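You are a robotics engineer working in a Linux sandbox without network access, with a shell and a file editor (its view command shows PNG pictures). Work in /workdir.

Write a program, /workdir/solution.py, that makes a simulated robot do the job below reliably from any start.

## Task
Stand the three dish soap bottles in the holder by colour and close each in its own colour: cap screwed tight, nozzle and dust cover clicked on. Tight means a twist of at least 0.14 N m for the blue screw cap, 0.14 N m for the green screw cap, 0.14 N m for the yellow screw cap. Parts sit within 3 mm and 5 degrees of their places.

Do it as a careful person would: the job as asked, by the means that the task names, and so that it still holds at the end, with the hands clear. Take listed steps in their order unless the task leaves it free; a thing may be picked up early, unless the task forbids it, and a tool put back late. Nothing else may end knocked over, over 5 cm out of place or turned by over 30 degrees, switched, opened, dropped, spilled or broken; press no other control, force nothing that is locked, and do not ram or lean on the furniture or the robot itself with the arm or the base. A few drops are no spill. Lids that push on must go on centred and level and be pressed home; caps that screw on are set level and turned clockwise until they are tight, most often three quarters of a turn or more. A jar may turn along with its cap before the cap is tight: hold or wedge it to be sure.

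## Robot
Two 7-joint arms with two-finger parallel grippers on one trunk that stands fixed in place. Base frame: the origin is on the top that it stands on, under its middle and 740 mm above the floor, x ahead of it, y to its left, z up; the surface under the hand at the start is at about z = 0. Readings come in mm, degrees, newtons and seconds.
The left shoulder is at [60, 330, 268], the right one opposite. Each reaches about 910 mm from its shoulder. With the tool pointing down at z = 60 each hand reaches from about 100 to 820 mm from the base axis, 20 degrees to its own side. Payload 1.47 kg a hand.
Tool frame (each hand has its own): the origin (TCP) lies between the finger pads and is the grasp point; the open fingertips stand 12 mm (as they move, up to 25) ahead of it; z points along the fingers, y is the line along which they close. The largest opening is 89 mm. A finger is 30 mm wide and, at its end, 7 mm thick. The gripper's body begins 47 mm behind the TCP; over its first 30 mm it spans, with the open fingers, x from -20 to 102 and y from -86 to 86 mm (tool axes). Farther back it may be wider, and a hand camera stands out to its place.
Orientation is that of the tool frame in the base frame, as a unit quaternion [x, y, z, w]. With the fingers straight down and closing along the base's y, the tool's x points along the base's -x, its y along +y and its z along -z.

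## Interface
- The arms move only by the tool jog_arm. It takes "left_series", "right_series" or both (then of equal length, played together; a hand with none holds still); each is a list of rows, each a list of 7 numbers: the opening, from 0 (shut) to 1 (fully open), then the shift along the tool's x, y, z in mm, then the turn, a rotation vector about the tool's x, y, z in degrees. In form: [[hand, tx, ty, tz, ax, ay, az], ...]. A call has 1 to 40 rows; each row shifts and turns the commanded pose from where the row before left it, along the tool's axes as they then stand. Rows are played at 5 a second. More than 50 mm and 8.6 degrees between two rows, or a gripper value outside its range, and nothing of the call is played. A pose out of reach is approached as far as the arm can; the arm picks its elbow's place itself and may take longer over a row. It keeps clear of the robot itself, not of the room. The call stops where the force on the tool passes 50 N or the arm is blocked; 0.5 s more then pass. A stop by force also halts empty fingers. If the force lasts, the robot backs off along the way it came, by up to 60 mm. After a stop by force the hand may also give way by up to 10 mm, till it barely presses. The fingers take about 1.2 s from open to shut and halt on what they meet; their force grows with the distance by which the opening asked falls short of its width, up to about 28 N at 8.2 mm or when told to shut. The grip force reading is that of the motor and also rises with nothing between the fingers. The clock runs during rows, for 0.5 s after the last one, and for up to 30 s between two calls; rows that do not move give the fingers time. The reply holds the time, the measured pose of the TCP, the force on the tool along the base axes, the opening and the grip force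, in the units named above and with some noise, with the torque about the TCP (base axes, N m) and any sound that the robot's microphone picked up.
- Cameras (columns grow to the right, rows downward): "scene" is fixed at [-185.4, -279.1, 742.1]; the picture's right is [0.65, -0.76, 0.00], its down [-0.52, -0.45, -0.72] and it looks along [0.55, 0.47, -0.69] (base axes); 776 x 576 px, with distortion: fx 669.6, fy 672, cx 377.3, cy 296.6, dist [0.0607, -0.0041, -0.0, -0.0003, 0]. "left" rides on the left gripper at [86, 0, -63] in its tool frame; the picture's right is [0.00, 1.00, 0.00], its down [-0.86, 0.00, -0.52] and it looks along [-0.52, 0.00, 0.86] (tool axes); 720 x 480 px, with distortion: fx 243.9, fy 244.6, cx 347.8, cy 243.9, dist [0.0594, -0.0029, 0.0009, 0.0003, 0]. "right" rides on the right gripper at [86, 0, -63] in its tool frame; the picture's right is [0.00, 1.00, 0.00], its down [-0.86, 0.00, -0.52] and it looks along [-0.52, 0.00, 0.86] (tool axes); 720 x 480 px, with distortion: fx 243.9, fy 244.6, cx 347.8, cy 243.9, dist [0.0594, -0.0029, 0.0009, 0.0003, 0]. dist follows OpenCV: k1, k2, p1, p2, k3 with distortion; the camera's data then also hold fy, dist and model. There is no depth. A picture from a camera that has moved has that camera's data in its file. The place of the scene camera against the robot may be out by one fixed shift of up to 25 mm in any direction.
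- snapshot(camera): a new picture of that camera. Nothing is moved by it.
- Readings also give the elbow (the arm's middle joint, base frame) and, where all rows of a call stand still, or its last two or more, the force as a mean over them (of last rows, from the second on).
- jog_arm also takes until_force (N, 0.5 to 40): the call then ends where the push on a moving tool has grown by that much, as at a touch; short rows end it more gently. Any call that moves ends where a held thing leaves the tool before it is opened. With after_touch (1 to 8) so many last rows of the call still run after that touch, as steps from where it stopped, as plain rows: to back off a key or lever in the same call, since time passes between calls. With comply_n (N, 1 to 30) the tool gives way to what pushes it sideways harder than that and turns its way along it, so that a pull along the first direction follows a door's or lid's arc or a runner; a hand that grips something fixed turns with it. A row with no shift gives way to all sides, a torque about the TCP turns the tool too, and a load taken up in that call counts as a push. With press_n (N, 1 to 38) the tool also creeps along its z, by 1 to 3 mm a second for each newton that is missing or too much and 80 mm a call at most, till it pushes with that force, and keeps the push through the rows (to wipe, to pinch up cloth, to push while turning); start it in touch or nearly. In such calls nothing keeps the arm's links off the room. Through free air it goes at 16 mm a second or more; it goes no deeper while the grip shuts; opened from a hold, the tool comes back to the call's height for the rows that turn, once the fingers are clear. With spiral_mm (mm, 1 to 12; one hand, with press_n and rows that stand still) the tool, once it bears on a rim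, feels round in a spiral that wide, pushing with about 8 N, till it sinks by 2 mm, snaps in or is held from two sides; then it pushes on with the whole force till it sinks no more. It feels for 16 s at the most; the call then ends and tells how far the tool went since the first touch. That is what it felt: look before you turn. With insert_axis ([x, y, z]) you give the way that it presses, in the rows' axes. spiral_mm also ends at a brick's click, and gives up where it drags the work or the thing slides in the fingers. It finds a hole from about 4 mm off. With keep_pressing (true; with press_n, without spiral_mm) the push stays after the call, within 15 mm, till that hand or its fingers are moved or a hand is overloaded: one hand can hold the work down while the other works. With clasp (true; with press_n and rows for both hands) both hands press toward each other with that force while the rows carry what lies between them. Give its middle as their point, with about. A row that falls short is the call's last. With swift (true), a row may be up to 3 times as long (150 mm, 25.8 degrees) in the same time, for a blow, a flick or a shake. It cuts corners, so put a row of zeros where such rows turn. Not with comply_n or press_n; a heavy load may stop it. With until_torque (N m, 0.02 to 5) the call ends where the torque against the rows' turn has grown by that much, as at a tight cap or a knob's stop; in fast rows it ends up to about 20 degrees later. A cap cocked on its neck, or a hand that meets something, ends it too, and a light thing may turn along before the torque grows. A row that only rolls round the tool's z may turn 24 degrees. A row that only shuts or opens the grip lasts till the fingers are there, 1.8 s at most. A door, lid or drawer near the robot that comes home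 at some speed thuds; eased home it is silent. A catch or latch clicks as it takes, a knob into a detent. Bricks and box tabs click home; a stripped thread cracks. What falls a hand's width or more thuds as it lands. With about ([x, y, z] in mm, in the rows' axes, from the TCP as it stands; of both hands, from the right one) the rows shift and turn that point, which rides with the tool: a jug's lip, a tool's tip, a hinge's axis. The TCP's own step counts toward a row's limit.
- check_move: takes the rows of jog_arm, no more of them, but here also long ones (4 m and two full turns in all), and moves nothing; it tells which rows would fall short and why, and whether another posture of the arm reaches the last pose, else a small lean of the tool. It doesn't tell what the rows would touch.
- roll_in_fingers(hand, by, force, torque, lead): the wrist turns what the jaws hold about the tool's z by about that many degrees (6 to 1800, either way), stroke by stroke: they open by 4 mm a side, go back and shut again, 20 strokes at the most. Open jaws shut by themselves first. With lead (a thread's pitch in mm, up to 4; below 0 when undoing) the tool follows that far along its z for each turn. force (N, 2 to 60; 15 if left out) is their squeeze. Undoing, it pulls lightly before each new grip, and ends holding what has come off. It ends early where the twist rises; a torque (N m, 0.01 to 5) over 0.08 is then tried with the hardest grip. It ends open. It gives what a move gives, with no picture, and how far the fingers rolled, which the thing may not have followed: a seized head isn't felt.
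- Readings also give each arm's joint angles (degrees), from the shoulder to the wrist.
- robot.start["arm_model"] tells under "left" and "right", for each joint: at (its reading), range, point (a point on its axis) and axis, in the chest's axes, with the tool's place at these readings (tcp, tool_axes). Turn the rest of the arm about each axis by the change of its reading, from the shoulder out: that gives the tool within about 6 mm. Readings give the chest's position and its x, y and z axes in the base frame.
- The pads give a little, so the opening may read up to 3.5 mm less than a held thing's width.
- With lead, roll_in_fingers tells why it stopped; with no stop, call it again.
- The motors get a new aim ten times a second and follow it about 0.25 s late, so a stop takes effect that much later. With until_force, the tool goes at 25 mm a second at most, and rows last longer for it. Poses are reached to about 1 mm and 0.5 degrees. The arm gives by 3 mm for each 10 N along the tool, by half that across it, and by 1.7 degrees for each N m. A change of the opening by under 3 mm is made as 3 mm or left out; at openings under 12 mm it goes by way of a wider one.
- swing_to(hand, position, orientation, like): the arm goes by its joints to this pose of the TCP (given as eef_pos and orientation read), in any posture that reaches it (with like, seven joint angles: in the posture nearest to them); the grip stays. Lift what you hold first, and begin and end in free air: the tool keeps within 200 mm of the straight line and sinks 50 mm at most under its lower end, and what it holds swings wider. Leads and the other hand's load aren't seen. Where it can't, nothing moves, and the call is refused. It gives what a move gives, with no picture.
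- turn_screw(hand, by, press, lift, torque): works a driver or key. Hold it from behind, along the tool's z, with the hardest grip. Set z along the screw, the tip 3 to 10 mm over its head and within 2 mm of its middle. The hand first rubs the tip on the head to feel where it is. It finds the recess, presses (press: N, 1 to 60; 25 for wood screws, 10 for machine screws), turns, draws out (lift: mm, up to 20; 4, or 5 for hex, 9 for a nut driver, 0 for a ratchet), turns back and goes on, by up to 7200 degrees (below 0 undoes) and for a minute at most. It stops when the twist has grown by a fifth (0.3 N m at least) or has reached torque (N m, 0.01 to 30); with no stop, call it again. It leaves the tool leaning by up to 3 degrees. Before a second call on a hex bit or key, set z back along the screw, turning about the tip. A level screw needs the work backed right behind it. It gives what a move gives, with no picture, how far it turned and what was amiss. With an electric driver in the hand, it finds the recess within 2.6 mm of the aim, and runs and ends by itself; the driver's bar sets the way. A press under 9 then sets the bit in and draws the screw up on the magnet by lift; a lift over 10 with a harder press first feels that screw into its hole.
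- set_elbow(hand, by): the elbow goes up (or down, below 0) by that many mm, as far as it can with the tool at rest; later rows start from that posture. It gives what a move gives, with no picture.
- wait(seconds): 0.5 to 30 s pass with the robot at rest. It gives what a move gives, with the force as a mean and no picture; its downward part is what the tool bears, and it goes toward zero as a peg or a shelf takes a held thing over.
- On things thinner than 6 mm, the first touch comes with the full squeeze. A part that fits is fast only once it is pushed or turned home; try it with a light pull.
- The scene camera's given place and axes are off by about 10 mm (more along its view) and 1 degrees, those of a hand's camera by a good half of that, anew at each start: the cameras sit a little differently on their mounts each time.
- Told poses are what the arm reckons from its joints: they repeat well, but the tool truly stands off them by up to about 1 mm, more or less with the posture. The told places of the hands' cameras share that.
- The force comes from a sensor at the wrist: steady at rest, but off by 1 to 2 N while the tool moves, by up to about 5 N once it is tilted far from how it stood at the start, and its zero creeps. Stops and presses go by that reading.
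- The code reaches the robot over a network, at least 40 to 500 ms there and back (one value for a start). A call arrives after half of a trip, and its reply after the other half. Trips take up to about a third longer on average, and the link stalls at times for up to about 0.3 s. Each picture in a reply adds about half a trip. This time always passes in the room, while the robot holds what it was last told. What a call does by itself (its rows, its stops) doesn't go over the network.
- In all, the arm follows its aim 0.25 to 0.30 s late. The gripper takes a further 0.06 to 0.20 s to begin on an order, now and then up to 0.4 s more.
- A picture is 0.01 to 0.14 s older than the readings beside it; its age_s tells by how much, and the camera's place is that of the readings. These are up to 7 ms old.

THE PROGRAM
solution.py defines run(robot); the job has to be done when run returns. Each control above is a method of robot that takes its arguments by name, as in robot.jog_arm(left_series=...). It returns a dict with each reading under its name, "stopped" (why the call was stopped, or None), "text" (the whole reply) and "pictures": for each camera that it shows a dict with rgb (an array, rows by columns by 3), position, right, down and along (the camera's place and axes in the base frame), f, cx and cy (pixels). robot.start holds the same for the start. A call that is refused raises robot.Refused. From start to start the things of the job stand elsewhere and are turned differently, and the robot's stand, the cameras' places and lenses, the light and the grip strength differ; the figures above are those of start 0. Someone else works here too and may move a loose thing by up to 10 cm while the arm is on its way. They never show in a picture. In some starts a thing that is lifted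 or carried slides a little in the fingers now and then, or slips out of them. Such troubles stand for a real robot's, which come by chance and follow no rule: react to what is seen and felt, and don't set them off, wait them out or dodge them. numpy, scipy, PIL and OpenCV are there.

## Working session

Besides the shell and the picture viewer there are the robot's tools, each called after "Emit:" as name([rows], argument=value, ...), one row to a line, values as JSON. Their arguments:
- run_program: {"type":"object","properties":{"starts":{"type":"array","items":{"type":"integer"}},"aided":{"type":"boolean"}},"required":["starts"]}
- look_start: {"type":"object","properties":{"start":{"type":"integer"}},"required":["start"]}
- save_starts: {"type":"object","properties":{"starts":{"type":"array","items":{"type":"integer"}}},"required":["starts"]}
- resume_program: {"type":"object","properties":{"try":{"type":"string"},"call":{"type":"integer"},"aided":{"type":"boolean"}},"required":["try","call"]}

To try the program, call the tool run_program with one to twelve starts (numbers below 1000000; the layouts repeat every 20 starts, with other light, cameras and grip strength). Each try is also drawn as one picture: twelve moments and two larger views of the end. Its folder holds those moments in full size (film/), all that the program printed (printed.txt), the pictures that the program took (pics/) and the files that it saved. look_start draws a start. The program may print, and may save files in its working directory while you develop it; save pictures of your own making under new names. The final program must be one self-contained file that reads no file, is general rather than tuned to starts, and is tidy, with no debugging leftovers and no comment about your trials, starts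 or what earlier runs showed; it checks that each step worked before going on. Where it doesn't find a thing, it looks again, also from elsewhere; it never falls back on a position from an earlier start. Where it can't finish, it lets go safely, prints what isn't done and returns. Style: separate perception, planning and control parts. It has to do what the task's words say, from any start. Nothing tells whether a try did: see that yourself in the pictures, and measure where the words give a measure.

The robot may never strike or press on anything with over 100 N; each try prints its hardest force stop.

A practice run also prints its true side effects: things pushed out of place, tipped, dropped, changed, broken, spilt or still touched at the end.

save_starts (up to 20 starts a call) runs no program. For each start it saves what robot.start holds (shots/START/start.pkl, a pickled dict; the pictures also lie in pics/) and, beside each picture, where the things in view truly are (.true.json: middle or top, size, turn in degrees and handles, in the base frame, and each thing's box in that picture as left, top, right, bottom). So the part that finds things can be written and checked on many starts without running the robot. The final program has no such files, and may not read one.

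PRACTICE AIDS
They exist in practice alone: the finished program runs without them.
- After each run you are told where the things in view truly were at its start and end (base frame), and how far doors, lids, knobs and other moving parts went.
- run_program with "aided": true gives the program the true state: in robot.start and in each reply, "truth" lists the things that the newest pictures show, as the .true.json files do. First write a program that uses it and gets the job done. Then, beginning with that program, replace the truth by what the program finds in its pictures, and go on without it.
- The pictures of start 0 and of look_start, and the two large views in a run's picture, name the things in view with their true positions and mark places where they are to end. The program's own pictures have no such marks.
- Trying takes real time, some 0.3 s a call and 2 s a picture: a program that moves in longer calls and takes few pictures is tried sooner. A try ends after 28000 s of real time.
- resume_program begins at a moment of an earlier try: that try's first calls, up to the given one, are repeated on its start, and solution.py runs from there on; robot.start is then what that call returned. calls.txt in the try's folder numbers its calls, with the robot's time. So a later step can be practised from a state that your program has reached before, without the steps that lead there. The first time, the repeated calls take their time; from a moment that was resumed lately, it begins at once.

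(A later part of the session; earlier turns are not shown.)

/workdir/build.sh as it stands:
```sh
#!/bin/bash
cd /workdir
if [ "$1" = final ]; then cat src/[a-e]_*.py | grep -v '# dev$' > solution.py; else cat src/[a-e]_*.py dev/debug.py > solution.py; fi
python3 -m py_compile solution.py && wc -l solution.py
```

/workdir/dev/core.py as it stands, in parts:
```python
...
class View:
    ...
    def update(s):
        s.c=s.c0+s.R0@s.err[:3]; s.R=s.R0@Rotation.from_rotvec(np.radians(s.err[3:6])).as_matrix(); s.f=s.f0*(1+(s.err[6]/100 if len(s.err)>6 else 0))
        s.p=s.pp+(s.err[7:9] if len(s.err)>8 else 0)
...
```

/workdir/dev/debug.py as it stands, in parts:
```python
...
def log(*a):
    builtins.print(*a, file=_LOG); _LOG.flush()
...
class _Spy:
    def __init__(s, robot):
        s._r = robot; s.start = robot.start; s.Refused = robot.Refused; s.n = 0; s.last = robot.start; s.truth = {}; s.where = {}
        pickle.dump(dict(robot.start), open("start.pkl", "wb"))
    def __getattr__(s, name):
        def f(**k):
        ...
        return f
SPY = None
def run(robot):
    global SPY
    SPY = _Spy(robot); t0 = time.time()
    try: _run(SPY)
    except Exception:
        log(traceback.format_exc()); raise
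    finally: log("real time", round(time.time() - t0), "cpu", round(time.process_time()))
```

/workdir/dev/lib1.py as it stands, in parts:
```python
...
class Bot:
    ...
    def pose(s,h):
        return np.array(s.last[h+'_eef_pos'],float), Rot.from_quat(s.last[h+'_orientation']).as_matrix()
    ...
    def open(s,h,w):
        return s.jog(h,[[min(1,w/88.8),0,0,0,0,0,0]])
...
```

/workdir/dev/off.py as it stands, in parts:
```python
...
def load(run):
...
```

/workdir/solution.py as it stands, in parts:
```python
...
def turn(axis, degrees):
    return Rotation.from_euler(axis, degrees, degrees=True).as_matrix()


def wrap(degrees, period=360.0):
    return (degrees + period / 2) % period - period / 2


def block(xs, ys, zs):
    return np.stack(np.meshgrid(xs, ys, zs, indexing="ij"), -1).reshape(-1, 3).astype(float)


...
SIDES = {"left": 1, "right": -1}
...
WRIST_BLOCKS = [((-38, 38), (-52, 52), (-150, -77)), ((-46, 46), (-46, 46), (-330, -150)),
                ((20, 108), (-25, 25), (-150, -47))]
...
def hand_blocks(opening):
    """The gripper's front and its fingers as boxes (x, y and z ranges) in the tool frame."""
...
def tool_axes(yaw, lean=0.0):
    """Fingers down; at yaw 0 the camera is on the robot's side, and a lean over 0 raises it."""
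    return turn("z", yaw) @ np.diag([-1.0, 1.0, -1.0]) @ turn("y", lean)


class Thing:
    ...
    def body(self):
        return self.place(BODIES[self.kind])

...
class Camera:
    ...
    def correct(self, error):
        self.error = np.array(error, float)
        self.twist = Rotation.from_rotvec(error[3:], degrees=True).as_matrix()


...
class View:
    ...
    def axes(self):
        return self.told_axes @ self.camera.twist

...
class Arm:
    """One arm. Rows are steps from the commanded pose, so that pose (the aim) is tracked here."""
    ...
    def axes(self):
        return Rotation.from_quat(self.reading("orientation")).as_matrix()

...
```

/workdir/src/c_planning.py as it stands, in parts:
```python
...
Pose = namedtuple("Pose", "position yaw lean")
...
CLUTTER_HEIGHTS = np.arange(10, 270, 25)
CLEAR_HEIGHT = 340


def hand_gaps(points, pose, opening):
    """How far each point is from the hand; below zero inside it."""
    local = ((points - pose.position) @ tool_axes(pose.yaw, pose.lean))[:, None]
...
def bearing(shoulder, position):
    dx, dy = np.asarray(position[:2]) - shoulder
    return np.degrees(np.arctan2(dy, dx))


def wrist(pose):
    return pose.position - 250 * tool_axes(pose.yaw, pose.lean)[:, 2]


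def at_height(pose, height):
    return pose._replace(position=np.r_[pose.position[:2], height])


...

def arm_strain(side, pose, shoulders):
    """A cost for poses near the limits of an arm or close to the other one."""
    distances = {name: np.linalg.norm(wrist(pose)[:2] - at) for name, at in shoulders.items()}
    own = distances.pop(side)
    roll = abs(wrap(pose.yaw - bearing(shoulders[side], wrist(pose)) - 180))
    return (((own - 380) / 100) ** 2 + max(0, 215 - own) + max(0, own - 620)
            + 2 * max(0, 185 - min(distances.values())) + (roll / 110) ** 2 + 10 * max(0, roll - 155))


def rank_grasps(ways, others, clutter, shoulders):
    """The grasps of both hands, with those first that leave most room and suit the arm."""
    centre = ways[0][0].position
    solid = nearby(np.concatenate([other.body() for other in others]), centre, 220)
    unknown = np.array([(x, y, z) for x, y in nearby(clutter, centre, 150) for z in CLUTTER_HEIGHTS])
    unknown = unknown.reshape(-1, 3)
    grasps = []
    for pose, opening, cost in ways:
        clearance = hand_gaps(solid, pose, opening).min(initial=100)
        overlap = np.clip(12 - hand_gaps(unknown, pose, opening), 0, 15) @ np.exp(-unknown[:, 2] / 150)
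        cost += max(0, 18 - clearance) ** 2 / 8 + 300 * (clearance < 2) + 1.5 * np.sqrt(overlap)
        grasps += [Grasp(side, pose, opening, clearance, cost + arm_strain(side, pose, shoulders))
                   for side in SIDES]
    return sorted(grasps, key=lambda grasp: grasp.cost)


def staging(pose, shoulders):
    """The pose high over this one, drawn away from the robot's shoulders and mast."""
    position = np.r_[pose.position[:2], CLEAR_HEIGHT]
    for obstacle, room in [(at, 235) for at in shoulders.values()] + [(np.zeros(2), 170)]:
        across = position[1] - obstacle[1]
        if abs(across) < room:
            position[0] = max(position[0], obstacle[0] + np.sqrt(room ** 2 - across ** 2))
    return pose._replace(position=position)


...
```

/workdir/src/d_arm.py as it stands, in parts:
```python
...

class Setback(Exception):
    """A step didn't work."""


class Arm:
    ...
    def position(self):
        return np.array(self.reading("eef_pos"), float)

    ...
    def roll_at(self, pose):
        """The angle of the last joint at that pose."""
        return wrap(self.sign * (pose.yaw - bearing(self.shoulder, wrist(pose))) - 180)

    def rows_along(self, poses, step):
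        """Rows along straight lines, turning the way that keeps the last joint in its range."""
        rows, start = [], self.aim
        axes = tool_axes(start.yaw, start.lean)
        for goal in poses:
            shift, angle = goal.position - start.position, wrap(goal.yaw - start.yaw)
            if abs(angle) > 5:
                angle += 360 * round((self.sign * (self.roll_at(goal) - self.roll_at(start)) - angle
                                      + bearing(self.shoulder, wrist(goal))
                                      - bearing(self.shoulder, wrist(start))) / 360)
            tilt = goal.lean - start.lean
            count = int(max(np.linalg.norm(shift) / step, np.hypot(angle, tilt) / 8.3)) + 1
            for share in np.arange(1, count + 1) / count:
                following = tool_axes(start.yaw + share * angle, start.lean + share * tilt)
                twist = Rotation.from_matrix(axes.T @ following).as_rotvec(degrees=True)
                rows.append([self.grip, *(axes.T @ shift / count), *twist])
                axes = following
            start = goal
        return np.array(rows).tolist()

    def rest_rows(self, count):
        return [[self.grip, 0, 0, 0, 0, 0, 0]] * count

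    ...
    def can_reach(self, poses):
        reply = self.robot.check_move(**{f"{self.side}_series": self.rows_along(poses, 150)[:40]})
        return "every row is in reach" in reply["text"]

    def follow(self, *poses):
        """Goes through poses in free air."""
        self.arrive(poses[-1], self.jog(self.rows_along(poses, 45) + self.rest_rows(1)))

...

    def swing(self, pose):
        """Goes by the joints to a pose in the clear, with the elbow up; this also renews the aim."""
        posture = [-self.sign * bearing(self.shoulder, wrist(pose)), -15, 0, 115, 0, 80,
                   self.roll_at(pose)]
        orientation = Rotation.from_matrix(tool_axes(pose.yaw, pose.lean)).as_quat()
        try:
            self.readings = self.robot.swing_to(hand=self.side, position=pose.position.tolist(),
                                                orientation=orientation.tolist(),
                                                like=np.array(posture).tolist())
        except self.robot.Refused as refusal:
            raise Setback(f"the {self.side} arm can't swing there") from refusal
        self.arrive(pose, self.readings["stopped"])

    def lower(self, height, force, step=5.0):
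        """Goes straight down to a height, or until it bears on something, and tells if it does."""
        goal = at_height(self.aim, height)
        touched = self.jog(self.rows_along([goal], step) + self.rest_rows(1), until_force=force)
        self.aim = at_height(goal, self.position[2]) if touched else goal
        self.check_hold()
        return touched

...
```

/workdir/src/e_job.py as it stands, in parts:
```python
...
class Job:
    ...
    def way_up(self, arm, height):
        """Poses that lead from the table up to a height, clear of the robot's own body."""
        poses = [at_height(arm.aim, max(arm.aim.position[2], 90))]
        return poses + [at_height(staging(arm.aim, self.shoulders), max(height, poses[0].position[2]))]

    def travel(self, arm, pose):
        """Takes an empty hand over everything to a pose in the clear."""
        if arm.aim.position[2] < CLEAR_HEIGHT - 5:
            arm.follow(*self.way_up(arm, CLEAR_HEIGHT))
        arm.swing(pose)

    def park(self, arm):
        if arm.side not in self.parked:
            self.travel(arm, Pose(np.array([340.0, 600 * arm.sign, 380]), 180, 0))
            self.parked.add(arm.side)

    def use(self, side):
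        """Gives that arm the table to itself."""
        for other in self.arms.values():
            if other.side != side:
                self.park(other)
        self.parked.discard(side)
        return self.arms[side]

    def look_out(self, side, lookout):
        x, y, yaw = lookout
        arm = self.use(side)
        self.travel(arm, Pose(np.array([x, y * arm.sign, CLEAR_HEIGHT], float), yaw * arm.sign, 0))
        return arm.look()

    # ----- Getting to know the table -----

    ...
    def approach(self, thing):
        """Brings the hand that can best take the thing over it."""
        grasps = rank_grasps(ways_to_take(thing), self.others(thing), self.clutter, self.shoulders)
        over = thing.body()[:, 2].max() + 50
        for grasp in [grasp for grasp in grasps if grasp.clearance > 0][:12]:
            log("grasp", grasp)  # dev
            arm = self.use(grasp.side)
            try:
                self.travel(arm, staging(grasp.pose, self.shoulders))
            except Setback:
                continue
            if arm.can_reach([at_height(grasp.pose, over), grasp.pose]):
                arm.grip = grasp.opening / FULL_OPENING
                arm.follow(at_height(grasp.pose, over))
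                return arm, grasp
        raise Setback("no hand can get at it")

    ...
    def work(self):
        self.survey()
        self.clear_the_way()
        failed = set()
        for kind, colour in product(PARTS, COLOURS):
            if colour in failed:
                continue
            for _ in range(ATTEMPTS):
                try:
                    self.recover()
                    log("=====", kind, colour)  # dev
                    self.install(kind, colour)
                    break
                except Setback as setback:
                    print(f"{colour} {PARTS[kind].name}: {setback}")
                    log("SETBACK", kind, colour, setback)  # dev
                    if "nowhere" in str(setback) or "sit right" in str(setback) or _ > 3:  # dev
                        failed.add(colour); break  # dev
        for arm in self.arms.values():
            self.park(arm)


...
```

View /workdir/tmp/a.png

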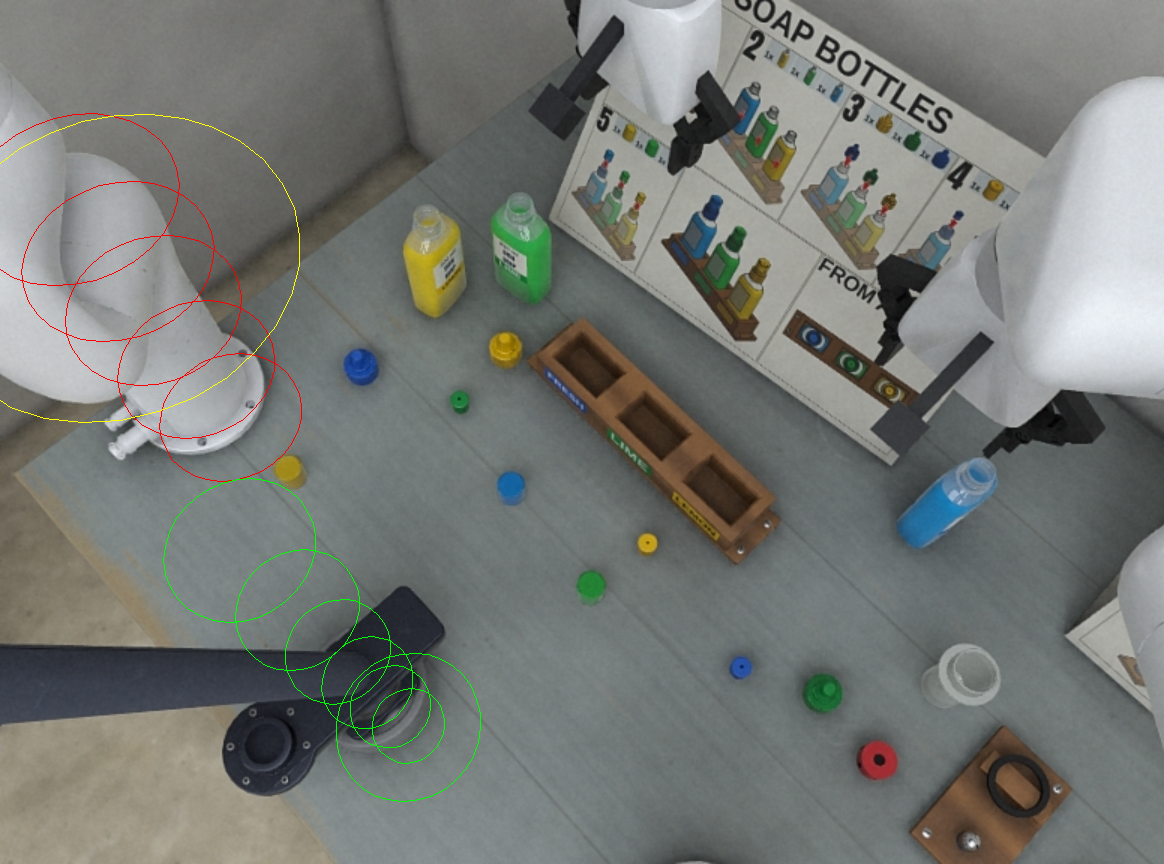

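```bash
cd /workdir && python3 - <<'E'
p='src/c_planning.py'; s=open(p).read()
a=s.index("def arm_strain("); b=s.index("def rank_grasps(")
s=s[:a]+'''def column_gap(pose, shoulder):
    """How close the hand comes to the column under a shoulder, on its way in from the front."""
    offsets = (pose.position + HAND_POINTS @ tool_axes(pose.yaw, pose.lean).T)[:, :2] - shoulder
    return np.hypot(np.maximum(offsets[:, 0], 0), offsets[:, 1]).min() - COLUMN_RADIUS


def arm_strain(side, pose, shoulders):
    """A cost for poses near the limits of an arm or close to the robot's own body."""
    low, high = (np.linalg.norm(wrist(each)[:2] - shoulders[side])
                 for each in (pose, staging(pose, shoulders)))
    roll = abs(wrap(pose.yaw - bearing(shoulders[side], wrist(pose)) - 180))
    gap = min(column_gap(pose, shoulder) for shoulder in shoulders.values())
    return (((low - 380) / 100) ** 2 + 2 * max(0, 215 - low) + 4 * max(0, high - 610)
            + max(0, 50 - gap) ** 2 / 12 + (roll / 110) ** 2 + 10 * max(0, roll - 155))


'''+s[b:]
s=s.replace('''CLEAR_HEIGHT = 340
''','''CLEAR_HEIGHT = 340
COLUMN_RADIUS = 70
HAND_POINTS = np.concatenate([block(*[np.linspace(*ends, 3) for ends in ranges])
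                              for ranges in hand_blocks(50) + WRIST_BLOCKS])
''')
s=s.replace('''def staging(pose, shoulders):''','''def unlike(grasps):
    """Leaves out each grasp that is much like an earlier one."""
    kept = []
    for grasp in grasps:
        if all((grasp.side, grasp.pose.lean) != (other.side, other.pose.lean)
               or abs(wrap(grasp.pose.yaw - other.pose.yaw)) > 25 for other in kept):
            kept.append(grasp)
    return kept


def staging(pose, shoulders):''')
open(p,'w').write(s)

p='src/d_arm.py'; s=open(p).read()
a=s.index("    def swing(self, pose):"); b=s.index("        orientation = Rotation.from_matrix(tool_axes(pose.yaw")
s=s[:a]+'''    def swing(self, pose, shoulder_reversed=False):
        """Goes by the joints to a pose in the clear, with the elbow up; this also renews the aim."""
        heading = -self.sign * bearing(self.shoulder, wrist(pose))
        posture = [heading + 180, 10, -170] if shoulder_reversed else [heading, -15, 0]
        posture += [115, 0, 80, self.roll_at(pose)]
'''+s[b:]
s=s.replace('''        reply = self.robot.check_move(**{f"{self.side}_series": self.rows_along(poses, 150)[:40]})''','''        rows = self.rows_along(poses, ROW_LENGTH)
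        if len(rows) > 40:
            rows = self.rows_along(poses, 150, 45)
        reply = self.robot.check_move(**{f"{self.side}_series": rows})''')
s=s.replace("def rows_along(self, poses, step):","def rows_along(self, poses, step, angle_step=8.3):").replace("np.hypot(angle, tilt) / 8.3","np.hypot(angle, tilt) / angle_step")
s=s.replace("self.rows_along(poses, 45) + self.rest_rows(1)","self.rows_along(poses, ROW_LENGTH) + self.rest_rows(1)")
s=s.replace('''class Setback(Exception):''','''ROW_LENGTH = 45


class Setback(Exception):''')
open(p,'w').write(s)

p='src/e_job.py'; s=open(p).read()
a=s.index("    def park(self, arm):"); b=s.index("    def look_out(self")
s=s[:a]+'''    def park(self, arm):
        """Takes an arm aside. The left one also turns its bulging shoulder away from the work."""
        if arm.side not in self.parked:
            self.travel(arm, Pose(np.array([380.0, 620 * arm.sign, 380]), 180, 0))
            if arm.side == "left":
                arm.swing(arm.aim, shoulder_reversed=True)
            self.parked.add(arm.side)

    def use(self, side):
        """Gives that arm the table to itself."""
        for other in self.arms.values():
            if other.side != side:
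                self.park(other)
        arm = self.arms[side]
        if side == "left" and side in self.parked:
            arm.swing(arm.aim)
        self.parked.discard(side)
        return arm

'''+s[b:]
s=s.replace("for grasp in [grasp for grasp in grasps if grasp.clearance > 0][:12]:","for grasp in unlike(grasp for grasp in grasps if grasp.clearance > 0)[:12]:")
s=s.replace("if arm.can_reach([at_height(grasp.pose, over), grasp.pose]):","if arm.can_reach([at_height(grasp.pose, over), grasp.pose, at_height(grasp.pose, 90),\n                              arm.aim]):")
open(p,'w').write(s)
E
cat > dev/near_job.py <<'E'
KN={'dish soap bottle':'bottle','screw cap':'cap','nozzle':'nozzle','dust cover':'cover'}
def true_things(robot):
    T={}
    for t in robot.start["truth"]:
        c,_,k=t['name'].partition(' ')
        if k in KN: T[KN[k],c]=Thing(KN[k],c,(*t['centre'][:2],0),turn('z',t['yaw']))
    return T
def run(robot):
    job=Job(robot); job.loose=true_things(robot)
    part=int(abs(job.loose['bottle','blue'].position[0]))
    spots=[(60+r*np.cos(np.radians(a)),330+r*np.sin(np.radians(a))) for a in (-115,-100,-85,-70,-55,-40,-25,-10,5) for r in (100,115,135,160,190)]
    spots+=[(60,90),(80,60),(100,0),(90,-60),(60,-120),(30,120)]
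    for k,(x,y) in enumerate(spots):
        th=Thing(('cap','cover','nozzle')[k%3],'blue',(x,y,0))
        if min(np.linalg.norm(th.position-o.position) for o in job.loose.values())<45: continue
        log("=====",th.kind,round(x),round(y),round(np.hypot(x-60,y-330)))
        try:
            arm,g=job.approach(th); arm.lower(g.pose.position[2],5,15)
            arm.follow(*job.way_up(arm,230)); log("DONE")
        except Setback as e: log("SETBACK",e)
    for a in job.arms.values(): job.park(a)
E
cat src/[a-e]_*.py dev/near_job.py dev/debug.py > solution.py; python3 -m py_compile solution.py
```

```text
(no output)
```

Emit:
run_program(starts=[3,6], aided=true)

```text
start 3: the program crashed; ended at 691 s after 349 calls; force stops 0; side effects: none; picture: runs/019_start3/film.png
truly, at the start (base frame, mm): blue dish soap bottle middle [391.0, -188.0, 69.0], turned 40.0 degrees; green dish soap bottle middle [429.0, 157.0, 69.0], turned 101.0 degrees; yellow dish soap bottle middle [389.0, 251.0, 69.0], turned 170.0 degrees; blue screw cap middle [364.0, 326.0, 18.0], turned -153.0 degrees; blue nozzle middle [235.0, -265.0, 9.0], turned -166.0 degrees; blue dust cover middle [156.0, -17.0, 13.0], turned -150.0 degrees; green screw cap middle [263.0, -133.0, 18.0], turned -92.0 degrees; green nozzle middle [262.0, 230.0, 9.0], turned -56.0 degrees; green dust cover middle [257.0, 78.0, 13.0], turned -49.0 degrees; yellow screw cap middle [283.0, 168.0, 18.0], turned -113.0 degrees; yellow nozzle middle [265.0, -10.0, 9.0], turned -90.0 degrees; yellow dust cover middle [328.0, 227.0, 13.0], turned -170.0 degrees; leaflet middle [573.0, 40.0, 133.0], turned -91.0 degrees; pump barrel middle [360.0, -335.0, 42.0], turned -90.0 degrees; ball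 cage middle [270.0, -335.0, 9.0], turned -90.0 degrees; gasket middle [337.0, -425.0, 19.0], turned -90.0 degrees
truly, at the end (base frame, mm): blue dish soap bottle middle [391.0, -188.0, 69.0], turned 40.0 degrees; green dish soap bottle middle [429.0, 157.0, 69.0], turned 101.0 degrees; yellow dish soap bottle middle [389.0, 251.0, 69.0], turned 170.0 degrees; blue screw cap middle [364.0, 326.0, 18.0], turned -153.0 degrees; blue nozzle middle [235.0, -265.0, 9.0], turned -166.0 degrees; blue dust cover middle [156.0, -17.0, 13.0], turned -150.0 degrees; green screw cap middle [263.0, -133.0, 18.0], turned -92.0 degrees; green nozzle middle [262.0, 230.0, 9.0], turned -56.0 degrees; green dust cover middle [257.0, 78.0, 13.0], turned -49.0 degrees; yellow screw cap middle [283.0, 168.0, 18.0], turned -113.0 degrees; yellow nozzle middle [265.0, -10.0, 9.0], turned -90.0 degrees; yellow dust cover middle [328.0, 227.0, 13.0], turned -170.0 degrees; leaflet middle [569.0, -590.0, 133.0], turned -90.0 degrees; piston middle [360.0, -660.0, 38.0], turned -90.0 degrees; gasket middle [337.0, -425.0, 19.0], turned -90.0 degrees; valve ball middle [275.0, -425.0, 19.0], turned -90.0 degrees
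Traceback (most recent call last):
  File "solution.py", line 1197, in run
    try: _run(SPY)
         ~~~~^^^^^
  File "solution.py", line 1161, in run
    for a in job.arms.values(): job.park(a)
                                ~~~~~~~~^^^
  File "solution.py", line 859, in park
    self.travel(arm, Pose(np.array([380.0, 620 * arm.sign, 380]), 180, 0))
    ~~~~~~~~~~~^^^^^^^^^^^^^^^^^^^^^^^^^^^^^^^^^^^^^^^^^^^^^^^^^^^^^^^^^^^
  File "solution.py", line 853, in travel
    arm.follow(*self.way_up(arm, CLEAR_HEIGHT))
    ~~~~~~~~~~^^^^^^^^^^^^^^^^^^^^^^^^^^^^^^^^^
  File "solution.py", line 752, in follow
    self.arrive(poses[-1], self.jog(self.rows_along(poses, ROW_LENGTH) + self.rest_rows(1)))
    ~~~~~~~~~~~^^^^^^^^^^^^^^^^^^^^^^^^^^^^^^^^^^^^^^^^^^^^^^^^^^^^^^^^^^^^^^^^^^^^^^^^^^^^^
  File "solution.py", line 759, in arrive
    raise Setback(f"the {self.side} arm didn't get through")
<run_path>.Setback: the left arm didn't get through

start 6: the program ran to its end; ended at 937 s after 415 calls; force stops 0; side effects: none; picture: runs/019_start6/film.png
truly, at the start (base frame, mm): blue dish soap bottle middle [360.0, -172.0, 69.0], turned -100.0 degrees; green dish soap bottle middle [375.0, 293.0, 69.0], turned -79.0 degrees; yellow dish soap bottle middle [452.0, 342.0, 69.0], turned -109.0 degrees; blue screw cap middle [309.0, 273.0, 18.0], turned -113.0 degrees; blue nozzle middle [307.0, -84.0, 9.0], turned 10.0 degrees; blue dust cover middle [262.0, 130.0, 13.0], turned -79.0 degrees; green screw cap middle [237.0, -172.0, 18.0], turned 160.0 degrees; green nozzle middle [145.0, 87.0, 9.0], turned 1.0 degrees; green dust cover middle [318.0, 159.0, 13.0], turned 111.0 degrees; yellow screw cap middle [205.0, 84.0, 18.0], turned 145.0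 degrees; yellow nozzle middle [268.0, -85.0, 9.0], turned -19.0 degrees; yellow dust cover middle [245.0, 250.0, 13.0], turned -168.0 degrees; pump barrel middle [410.0, -285.0, 42.0], turned -90.0 degrees; ball cage middle [320.0, -285.0, 9.0], turned -90.0 degrees; gasket middle [387.0, -375.0, 19.0], turned -90.0 degrees; valve ball middle [325.0, -375.0, 19.0], turned -90.0 degrees
truly, at the end (base frame, mm): blue dish soap bottle middle [360.0, -172.0, 69.0], turned -100.0 degrees; green dish soap bottle middle [375.0, 293.0, 69.0], turned -79.0 degrees; yellow dish soap bottle middle [452.0, 342.0, 69.0], turned -109.0 degrees; blue screw cap middle [309.0, 273.0, 18.0], turned -113.0 degrees; blue nozzle middle [307.0, -84.0, 9.0], turned 10.0 degrees; blue dust cover middle [262.0, 130.0, 13.0], turned -79.0 degrees; green screw cap middle [237.0, -172.0, 18.0], turned 160.0 degrees; green nozzle middle [145.0, 87.0, 9.0], turned 1.0 degrees; green dust cover middle [318.0, 159.0, 13.0], turned 111.0 degrees; yellow screw cap middle [205.0, 84.0, 18.0], turned 145.0 degrees; yellow nozzle middle [268.0, -85.0, 9.0], turned -19.0 degrees; yellow dust cover middle [245.0, 250.0, 13.0], turned -168.0 degrees; piston middle [410.0, -610.0, 38.0], turned -90.0 degrees; leaflet middle [619.0, -540.0, 133.0], turned -90.0 degrees; gasket middle [387.0, -375.0, 19.0], turned -90.0 degrees; valve ball middle [325.0, -375.0, 19.0], turned -90.0 degrees
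```

```bash
cd /workdir && cat > dev/near.py <<'E'
import re,sys
for r in sys.argv[1:]:
    print('---',r); line=''
    for l in open(r+'/log.txt'):
        if l.startswith('====='): print(line[:230]); line=l[6:].strip()+': '
        elif l.startswith('grasp'):
            m=re.search(r"side='(.).*yaw=(?:np.float64\()?([-\d.]+)\)?, lean=([-\d]+).*cost=np.float64\(([\d.]+)",l); line+=' %s%d/%s(%d)'%(m[1].upper(),float(m[2]),m[3],float(m[4]))
        elif ' check ' in l and 'every row' not in l: line+='['+re.search(r"\(row \d+: ([^;]*)",l)[1].replace('the arm would meet the ','').replace(' at its end (1 is at the shoulder)','')[:14]+']'
        elif l.startswith('DONE'): line+=' OK'
        elif l.startswith('SETBACK'): line+=' !!'+l[8:40].strip()
        elif re.match(r'\d+ (jog|swin)',l) and l.rstrip().endswith("']") or l.rstrip().endswith('"]') and ' check ' not in l: line+=' <<'+l.split()[0]+l[l.rindex(' ['):].strip()[-110:]+'>>'
    print(line[:230])
E
python3 dev/near.py runs/019_start6 runs/019_start3 | cut -c1-200; grep -m3 "swin l" runs/019_start6/log.txt | cut -c1-250
```

```text
--- runs/019_start6

cap 18 239 100:  L90/-20(276)[robot's body] R70/-20(304)[other arm] R120/-20(343)[other arm] L60/-20(395)[robot's body] L120/-20(438)[robot's body] R40/-20(547)[other arm] R330/35(564)[other arm] R210
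cover 11 226 115:  L90/-20(155) OK
nozzle 3 208 135:  L90/-20(51) OK
cap -8 185 160:  L80/-20(31) OK
cover -20 158 190:  R70/0(6) OK
nozzle 43 232 100:  L90/-20(211) OK
cap 40 217 115:  L90/-20(104) OK
cover 37 197 135:  L90/-20(34) OK
nozzle 32 172 160:  L80/-20(31) OK
cap 27 143 190:  R210/0(1) OK
cover 69 230 100:  R110/-20(174) OK
nozzle 70 215 115:  R110/-20(90) OK
cap 72 196 135:  L100/-20(32) OK
cover 74 171 160:  R140/-20(31) OK
nozzle 77 141 190:  R220/0(1) OK
cap 94 236 100:  R110/-20(128) OK
cover 99 222 115:  R110/-20(63) OK
nozzle 106 203 135:  L110/-20(32) OK
cap 115 180 160:  R110/0(6) OK
cover 125 151 190:  R240/0(1) OK
nozzle 117 248 100:  R120/-20(142) OK
cap 126 236 115:  R120/-20(72) OK
cover 137 219 135:  L130/-20(32) OK
nozzle 152 199 160:  R130/0(6) OK
cap 169 174 190:  R250/0(1) OK
cover 137 266 100:  R140/-20(135) OK
nozzle 148 256 115:  R140/-20(64) OK
cap 163 243 135:  L140/-20(32) OK
cover 183 227 160:  R140/0(8) OK
nozzle 206 208 190:  R250/0(3) OK
cap 151 288 100:  L150/-20(194) OK
cover 164 281 115:  L160/-20(93) OK
nozzle 182 273 135:  L150/-20(32) OK
nozzle 158 313 100:  L170/-20(178)[robot's body] L200/-20(294)[robot's body] L140/-20(296)[robot's body] R290/35(337)[robot's body] L50/35(356)[robot's body] L290/35(356)[robot's body] R120/-20(372)[r
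cap 173 310 115:  L170/-20(87) OK
cover 193 307 135:  L190/-20(47) OK
nozzle 218 302 160:  L130/-20(32) OK
cap 247 297 190:  L250/-20(33) OK
cover 160 339 100:  L180/-20(193)[robot's body] L210/-20(271)[robot's body] L150/-20(320)[robot's body] L300/35(341)[robot's body] L70/35(341)[robot's body] R300/35(374)[robot's body] L240/-20(425)[ro
nozzle 175 340 115:  L190/-20(92) OK
cap 194 342 135:  L190/-20(32) OK
cover 219 344 160:  L190/-20(31) OK
nozzle 249 347 190:  L190/-20(31) OK
cap 60 90 240:  R270/0(0) OK
cover 80 60 271:  R270/0(0) OK
nozzle 100 0 332:  L100/0(0)[robot's body] R260/0(0)[robot's body] L70/0(0) OK
cap 90 -60 391:  L90/0(0) OK
cover 60 -120 450:  L130/0(0) OK
nozzle 30 120 212:  R320/0(0) OK
--- runs/019_start3

cap 18 239 100:  L90/-20(276)[robot's body] R70/-20(304)[other arm] R120/-20(343)[other arm] L60/-20(395)[robot's body] L120/-20(438)[robot's body] R40/-20(547)[other arm] R330/35(564)[other arm] R210
cover 11 226 115:  L90/-20(155) OK
nozzle 3 208 135:  L90/-20(51) OK
cap -8 185 160:  L80/-20(31) OK
cover -20 158 190:  R70/0(6) OK
nozzle 43 232 100:  L90/-20(211) OK
cap 40 217 115:  L90/-20(104) OK
cover 37 197 135:  L90/-20(34) OK
nozzle 32 172 160:  L80/-20(31) OK
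cap 27 143 190:  R210/0(1) OK
cover 69 230 100:  R110/-20(174) OK
nozzle 70 215 115:  R110/-20(90) OK
cap 72 196 135:  L100/-20(32) OK
cover 74 171 160:  R140/-20(31) OK
nozzle 77 141 190:  R220/0(1) OK
cap 94 236 100:  R110/-20(128) OK
cover 99 222 115:  R110/-20(63) OK
nozzle 106 203 135:  L110/-20(32) OK
cap 115 180 160:  R110/0(6) OK
cover 125 151 190:  R240/0(1) OK
nozzle 117 248 100:  R120/-20(142) OK
cap 126 236 115:  R120/-20(72) OK
cover 137 219 135:  L130/-20(32) OK
nozzle 152 199 160:  R130/0(6) OK
cap 169 174 190:  R250/0(1) OK
cover 137 266 100:  R140/-20(135) OK
nozzle 148 256 115:  R140/-20(64) OK
cap 163 243 135:  L130/-20(34) OK
cover 183 227 160:  R140/0(7) OK
nozzle 206 208 190:  R250/0(3) OK
cap 151 288 100:  L150/-20(194) OK
cover 164 281 115:  L160/-20(93) OK
nozzle 182 273 135:  L160/-20(32) OK
cap 205 262 160:  L200/-20(32) OK
nozzle 158 313 100:  L170/-20(178) <<266 as far as the arm can: row 1 (row 1: the arm would meet the robot's body; short by 13.0 mm and 0.0 degrees)"]>> !!the left arm didn't get through
cap 173 310 115:  L170/-20(84) <<267 as far as the arm can: row 1 (row 1: the arm would meet the robot's body; short by 42.0 mm and 0.0 degrees)"]>> L140/-20(165) <<268 as far as the arm can: row 1 (r
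cover 193 307 135:  L170/-20(32) <<271 as far as the arm can: row 1 (row 1: the arm would meet the robot's body; short by 42.0 mm and 0.0 degrees)"]>> L140/-20(50) <<272 as far as the arm can: row 1 (
nozzle 218 302 160:  L190/-20(31) <<275 as far as the arm can: row 1 (row 1: the arm would meet the robot's body; short by 42.0 mm and 0.0 degrees)"]>> L120/-20(32) <<276 as far as the arm can: row 1 
cap 247 297 190:  L220/-20(31) <<279 as far as the arm can: row 1 (row 1: the arm would meet the robot's body; short by 42.0 mm and 0.0 degrees)"]>> L250/-20(32) <<280 as far as the arm can: row 1 (ro
cover 160 339 100:  L180/-20(193) <<285 as far as the arm can: row 1 (row 1: the arm would meet the robot's body; short by 42.0 mm and 0.0 degrees)"]>> L210/-20(271) <<286 as far as the arm can: row 1
nozzle 175 340 115:  L190/-20(92) <<291 as far as the arm can: row 1 (row 1: the arm would meet the robot's body; short by 42.0 mm and 0.0 degrees)"]>> L160/-20(147) <<292 as far as the arm can: row 1
cap 194 342 135:  L180/-20(32) <<297 as far as the arm can: row 1 (row 1: the arm would meet the robot's body; short by 42.0 mm and 0.0 degrees)"]>> L210/-20(45) <<298 as far as the arm can: row 1 (ro
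cover 219 344 160:  L190/-20(31) <<304 as far as the arm can: row 1 (row 1: the arm would meet the robot's body; short by 42.0 mm and 0.0 degrees)"]>> L220/-20(32) <<305 as far as the arm can: row 1 (
nozzle 249 347 190:  L200/-20(31) <<314 as far as the arm can: row 1 (row 1: the arm would meet the robot's body; short by 42.0 mm and 0.0 degrees)"]>> L230/-20(31) <<315 as far as the arm can: row 1 
cap 60 90 240:  R270/0(0) <<326 as far as the arm can: row 1 (row 1: the arm would meet the robot's body; short by 42.0 mm and 0.0 degrees)"]>> !!the left arm didn't get through
cover 80 60 271:  R270/0(0) <<327 as far as the arm can: row 1 (row 1: the arm would meet the robot's body; short by 42.0 mm and 0.0 degrees)"]>> !!the left arm didn't get through
nozzle 100 0 332:  L130/0(0) <<328 as far as the arm can: row 1 (row 1: the arm would meet the robot's body; short by 42.0 mm and 0.0 degrees)"]>> R310/0(0) <<329 as far as the arm can: row 1 (row 1: 
cap 90 -60 391:  L90/0(0) <<330 as far as the arm can: row 1 (row 1: the arm would meet the robot's body; short by 42.0 mm and 0.0 degrees)"]>> L120/0(0) <<331 as far as the arm can: row 1 (row 1: the
cover 60 -120 450:  L130/0(0) <<339 as far as the arm can: row 1 (row 1: the arm would meet the robot's body; short by 42.0 mm and 0.0 degrees)"]>> L40/0(0) <<340 as far as the arm can: row 1 (row 1: 
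nozzle 30 120 212:  R320/0(0) <<348 as far as the arm can: row 1 (row 1: the arm would meet the robot's body; short by 42.0 mm and 0.0 degrees)"]>> !!the left arm didn't get through <<349 as far as th
4 swin l 9.3 {'position': [275.0113488433743, 235.15739423364212, 340.0]} [274.9, 235.5, 340.2] yaw90.0 F [0.0, 0.3, 0.3] Tz 0.02 w 88.8 0.0 q [38, -38, 1, 132, -15, 99, -51] 
6 swin l 12.8 {'position': [380.0, 620.0, 380.0]} [380.2, 619.8, 380.3] yaw179.9 F [-0.2, 0.1, 0.1] Tz 0.0 w 88.8 0.0 q [-40, -8, -2, 101, 0, 87, -42] 
7 swin l 16.9 {'position': [380.0, 620.0, 380.0]} [380.4, 619.8, 380.5] yaw179.8 F [0.0, 0.2, 0.2] Tz 0.0 w 88.8 0.1 q [122, 8, -166, 101, 2, 88, -44] 
```

```bash
cd /workdir && grep -E "^26[0-8] " runs/019_start3/log.txt | cut -c1-330; sed -n 264,270p runs/019_start3/calls.txt | cut -c1-150
cat > dev/t3.py <<'E'
def run(robot):
    arm=Arm(robot,'left'); log(arm.aim)
    away=np.r_[arm.position[:2]-arm.shoulder,0]; away/=np.linalg.norm(away)
    for d in (away*45,away*45+[0,0,20],[0,0,45],[0,0,-20],-arm.axes[:,2]*45):
        log(d,arm.can_reach([arm.aim._replace(position=arm.position+d)]))
    try: arm.swing(staging(arm.aim,{'l':arm.shoulder}))
    except Setback as e: log('refused',e.__cause__)
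E
cat src/[a-e]_*.py dev/t3.py dev/debug.py > solution.py
```

```text
260 jog_ l 597.7  [285.3, 264.3, 230.2] yaw-159.9 F [-0.5, 0.2, 0.2] Tz 0.01 w 48.8 0.0 q [21, -33, -12, 145, 4, 85, 31] 
261 jog_ l 599.7  [285.2, 263.5, 339.9] yaw-159.9 F [-0.4, 0.5, 0.3] Tz 0.02 w 48.5 0.0 q [23, -33, -11, 127, 5, 103, 34] 
262 swin l 601.4 {'position': [294.3004558797838, 311.8810492984419, 340.0]} [294.3, 312.1, 340.0] yaw169.9 F [-0.5, -0.2, 0.3] Tz -0.02 w 48.5 0.1 q [3, -30, 2, 124, -1, 105, -6] 
263 check l ['every row is in reach']
264 jog_ l 604.6  [162.0, 311.5, 66.8] yaw169.9 F [-0.1, 0.3, 0.2] Tz 0.0 w 34.4 0.2 q [28, -52, -27, 181, -21, 71, 15] 
265 jog_ l 606.9 {'until_force': 5} [162.5, 311.3, 32.1] yaw169.9 F [-0.2, -0.1, 0.0] Tz 0.0 w 34.4 0.1 q [46, -51, -59, 181, -46, 68, 30] 
266 jog_ l 607.9  [162.1, 311.5, 47.8] yaw169.9 F [-0.4, -0.2, 0.1] Tz -0.02 w 34.4 0.1 q [45, -57, -54, 181, -43, 74, 30] ["left hand out of reach, approached as far as the arm can: row 1 (row 1: the arm would meet the robot's body; short by 13.0 mm and 0.0 degrees)"]
267 jog_ l 609.1  [162.2, 311.5, 47.7] yaw169.9 F [-0.4, 0.1, 0.0] Tz -0.01 w 34.4 0.2 q [45, -57, -54, 180, -43, 73, 30] ["left hand out of reach, approached as far as the arm can: row 1 (row 1: the arm would meet the robot's body; short by 42.0 mm and 0.0 degrees)"]
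268 jog_ l 610.1  [162.2, 311.5, 47.7] yaw169.9 F [-0.3, 0.0, -0.1] Tz -0.02 w 34.4 0.0 q [45, -57, -54, 180, -43, 73, 30] ["left hand out of reach, approached as far as the arm can: row 1 (row 1: the arm would meet the robot's body; short by 42.0 mm and 0.0 degrees)"]
264 604.6 s jog_arm
265 606.9 s jog_arm
266 607.9 s jog_arm
267 609.1 s jog_arm
268 610.1 s jog_arm
269 611.0 s jog_arm
270 612.0 s jog_arm
```

Emit:
resume_program(try="019_start3", call=266, aided=true)

```text
start 3: the program crashed; ended at 608 s after 0 calls; force stops 0; side effects: none; picture: runs/020_start3/film.png
truly, at the start (base frame, mm): blue dish soap bottle middle [391.0, -188.0, 69.0], turned 40.0 degrees; green dish soap bottle middle [429.0, 157.0, 69.0], turned 101.0 degrees; yellow dish soap bottle middle [389.0, 251.0, 69.0], turned 170.0 degrees; blue screw cap middle [364.0, 326.0, 18.0], turned -153.0 degrees; blue nozzle middle [235.0, -265.0, 9.0], turned -166.0 degrees; blue dust cover middle [156.0, -17.0, 13.0], turned -150.0 degrees; green screw cap middle [263.0, -133.0, 18.0], turned -92.0 degrees; green nozzle middle [262.0, 230.0, 9.0], turned -56.0 degrees; green dust cover middle [257.0, 78.0, 13.0], turned -49.0 degrees; yellow screw cap middle [283.0, 168.0, 18.0], turned -113.0 degrees; yellow nozzle middle [265.0, -10.0, 9.0], turned -90.0 degrees; yellow dust cover middle [328.0, 227.0, 13.0], turned -170.0 degrees; leaflet middle [573.0, 40.0, 133.0], turned -91.0 degrees; pump barrel middle [360.0, -335.0, 42.0], turned -90.0 degrees; ball cage middle [270.0, -335.0, 9.0], turned -90.0 degrees; gasket middle [337.0, -425.0, 19.0], turned -90.0 degrees
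truly, at the end (base frame, mm): blue dish soap bottle middle [391.0, -188.0, 69.0], turned 40.0 degrees; green dish soap bottle middle [429.0, 157.0, 69.0], turned 101.0 degrees; yellow dish soap bottle middle [389.0, 251.0, 69.0], turned 170.0 degrees; blue screw cap middle [364.0, 326.0, 18.0], turned -153.0 degrees; blue nozzle middle [235.0, -265.0, 9.0], turned -166.0 degrees; blue dust cover middle [156.0, -17.0, 13.0], turned -150.0 degrees; green screw cap middle [263.0, -133.0, 18.0], turned -92.0 degrees; green nozzle middle [262.0, 230.0, 9.0], turned -56.0 degrees; green dust cover middle [257.0, 78.0, 13.0], turned -49.0 degrees; yellow screw cap middle [283.0, 168.0, 18.0], turned -113.0 degrees; yellow nozzle middle [265.0, -10.0, 9.0], turned -90.0 degrees; yellow dust cover middle [328.0, 227.0, 13.0], turned -170.0 degrees; leaflet middle [569.0, -590.0, 133.0], turned -90.0 degrees; piston middle [360.0, -660.0, 38.0], turned -90.0 degrees; gasket middle [337.0, -425.0, 19.0], turned -90.0 degrees; valve ball middle [275.0, -425.0, 19.0], turned -90.0 degrees
Traceback (most recent call last):
  File "solution.py", line 1183, in run
    try: _run(SPY)
         ~~~~^^^^^
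  File "solution.py", line 1142, in run
    arm=Arm(robot,'left'); log(arm.aim)
  File "solution.py", line 681, in __init__
    self.camera = Camera(robot.start["pictures"][side], self.position, self.axes)
                         ~~~~~~~~~~~~~~~~~~~~~~~^^^^^^
KeyError: 'left'
```

```bash
cd /workdir && python3 - <<'E'
p='dev/debug.py'; s=open(p).read()
s=s.replace('''        pickle.dump(dict(robot.start), open("start.pkl", "wb"))
''','''        if not {"left", "right"} <= set(robot.start.get("pictures") or {}):
            s.start = dict(robot.start); s.start["pictures"] = {c: robot.snapshot(camera=c)["pictures"][c] for c in SIDES}
            s.start.setdefault("arm_model", {c: {"point": [[60.0, 330.0 * SIDES[c], 0]]} for c in SIDES})
        pickle.dump(dict(s.start), open("start.pkl", "wb"))
''')
s=s.replace('''SPY = None
''','''SPY = None
def _flat(t): return (t.kind, t.colour, t.position, t.axes)
def save_job(j):
    d = {k: {n: _flat(t) for n, t in getattr(j, k).items()} for k in ("holders", "loose", "fitted")}
    d.update(pockets=j.pockets, clutter=j.clutter, parked=j.parked, errors={s: a.camera.error for s, a in j.arms.items()}, aims={s: tuple(a.aim) for s, a in j.arms.items()})
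    pickle.dump(d, open(f"job_{SPY.n:03d}.pkl", "wb"))
def load_job(robot, path):
    j = Job(robot); d = pickle.load(open(path, "rb"))
    for k in ("holders", "loose", "fitted"): setattr(j, k, {n: Thing(*t) for n, t in d[k].items()})
    j.pockets, j.clutter, j.parked = d["pockets"], d["clutter"], d["parked"]
    for s, a in j.arms.items(): a.camera.correct(d["errors"][s]); a.aim = Pose(*d["aims"][s])
    return j
''')
open(p,'w').write(s)
p='src/e_job.py'; s=open(p).read()
s=s.replace('''log("=====", kind, colour)  # dev''','''log("=====", kind, colour); save_job(self)  # dev''')
open(p,'w').write(s)
E
cat >> dev/t3.py <<'E'
    try: log(len(open('/workdir/build.sh').read()))
    except Exception as e: log(e)
E
cat src/[a-e]_*.py dev/t3.py dev/debug.py > solution.py
```

```text
(no output)
```

Emit:
resume_program(try="019_start3", call=266, aided=true)

```text
start 3: the program ran to its end; ended at 612 s after 8 calls; force stops 0; side effects: none; picture: runs/021_start3/film.png
truly, at the start (base frame, mm): blue dish soap bottle middle [391.0, -188.0, 69.0], turned 40.0 degrees; green dish soap bottle middle [429.0, 157.0, 69.0], turned 101.0 degrees; yellow dish soap bottle middle [389.0, 251.0, 69.0], turned 170.0 degrees; blue screw cap middle [364.0, 326.0, 18.0], turned -153.0 degrees; blue nozzle middle [235.0, -265.0, 9.0], turned -166.0 degrees; blue dust cover middle [156.0, -17.0, 13.0], turned -150.0 degrees; green screw cap middle [263.0, -133.0, 18.0], turned -92.0 degrees; green nozzle middle [262.0, 230.0, 9.0], turned -56.0 degrees; green dust cover middle [257.0, 78.0, 13.0], turned -49.0 degrees; yellow screw cap middle [283.0, 168.0, 18.0], turned -113.0 degrees; yellow nozzle middle [265.0, -10.0, 9.0], turned -90.0 degrees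; yellow dust cover middle [328.0, 227.0, 13.0], turned -170.0 degrees; leaflet middle [573.0, 40.0, 133.0], turned -91.0 degrees; pump barrel middle [360.0, -335.0, 42.0], turned -90.0 degrees; ball cage middle [270.0, -335.0, 9.0], turned -90.0 degrees; gasket middle [337.0, -425.0, 19.0], turned -90.0 degrees
truly, at the end (base frame, mm): blue dish soap bottle middle [391.0, -188.0, 69.0], turned 40.0 degrees; green dish soap bottle middle [429.0, 157.0, 69.0], turned 101.0 degrees; yellow dish soap bottle middle [389.0, 251.0, 69.0], turned 170.0 degrees; blue screw cap middle [364.0, 326.0, 18.0], turned -153.0 degrees; blue nozzle middle [235.0, -265.0, 9.0], turned -166.0 degrees; blue dust cover middle [156.0, -17.0, 13.0], turned -150.0 degrees; green screw cap middle [263.0, -133.0, 18.0], turned -92.0 degrees; green nozzle middle [262.0, 230.0, 9.0], turned -56.0 degrees; green dust cover middle [257.0, 78.0, 13.0], turned -49.0 degrees; yellow screw cap middle [283.0, 168.0, 18.0], turned -113.0 degrees; yellow nozzle middle [265.0, -10.0, 9.0], turned -90.0 degrees; yellow dust cover middle [328.0, 227.0, 13.0], turned -170.0 degrees; leaflet middle [569.0, -590.0, 133.0], turned -90.0 degrees; piston middle [360.0, -660.0, 38.0], turned -90.0 degrees; gasket middle [337.0, -425.0, 19.0], turned -90.0 degrees; valve ball middle [275.0, -425.0, 19.0], turned -90.0 degrees
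```

```bash
cd /workdir && cut -c1-420 runs/021_start3/log.txt
```

```text
Pose(position=array([162.2, 311.6,  48.1]), yaw=np.float64(169.88866766314075), lean=np.float64(-19.876851464525355))
1 check l ['every row is in reach']
[44.3 -8.   0. ] True
2 check l ['every row is in reach']
[44.3 -8.  20. ] True
3 check l ["left hand would fall short: row 1 (row 1: the arm would meet the robot's body; short by 45.0 mm and 0.0 degrees; no clear posture reaches the last pose from here)"]
[0, 0, 45] False
4 check l ['every row is in reach']
[0, 0, -20] True
5 check l ['every row is in reach']
[15.1 -2.6 42.3] True
6 swin l 611.5 {'position': [294.278552155335, 311.6, 340.0]} [294.4, 311.4, 340.1] yaw169.8 F [-0.5, 0.0, -0.2] Tz -0.02 w 34.4 0.1 q [3, -30, 2, 124, -1, 105, -5] 
213
real time 2 cpu 1
```

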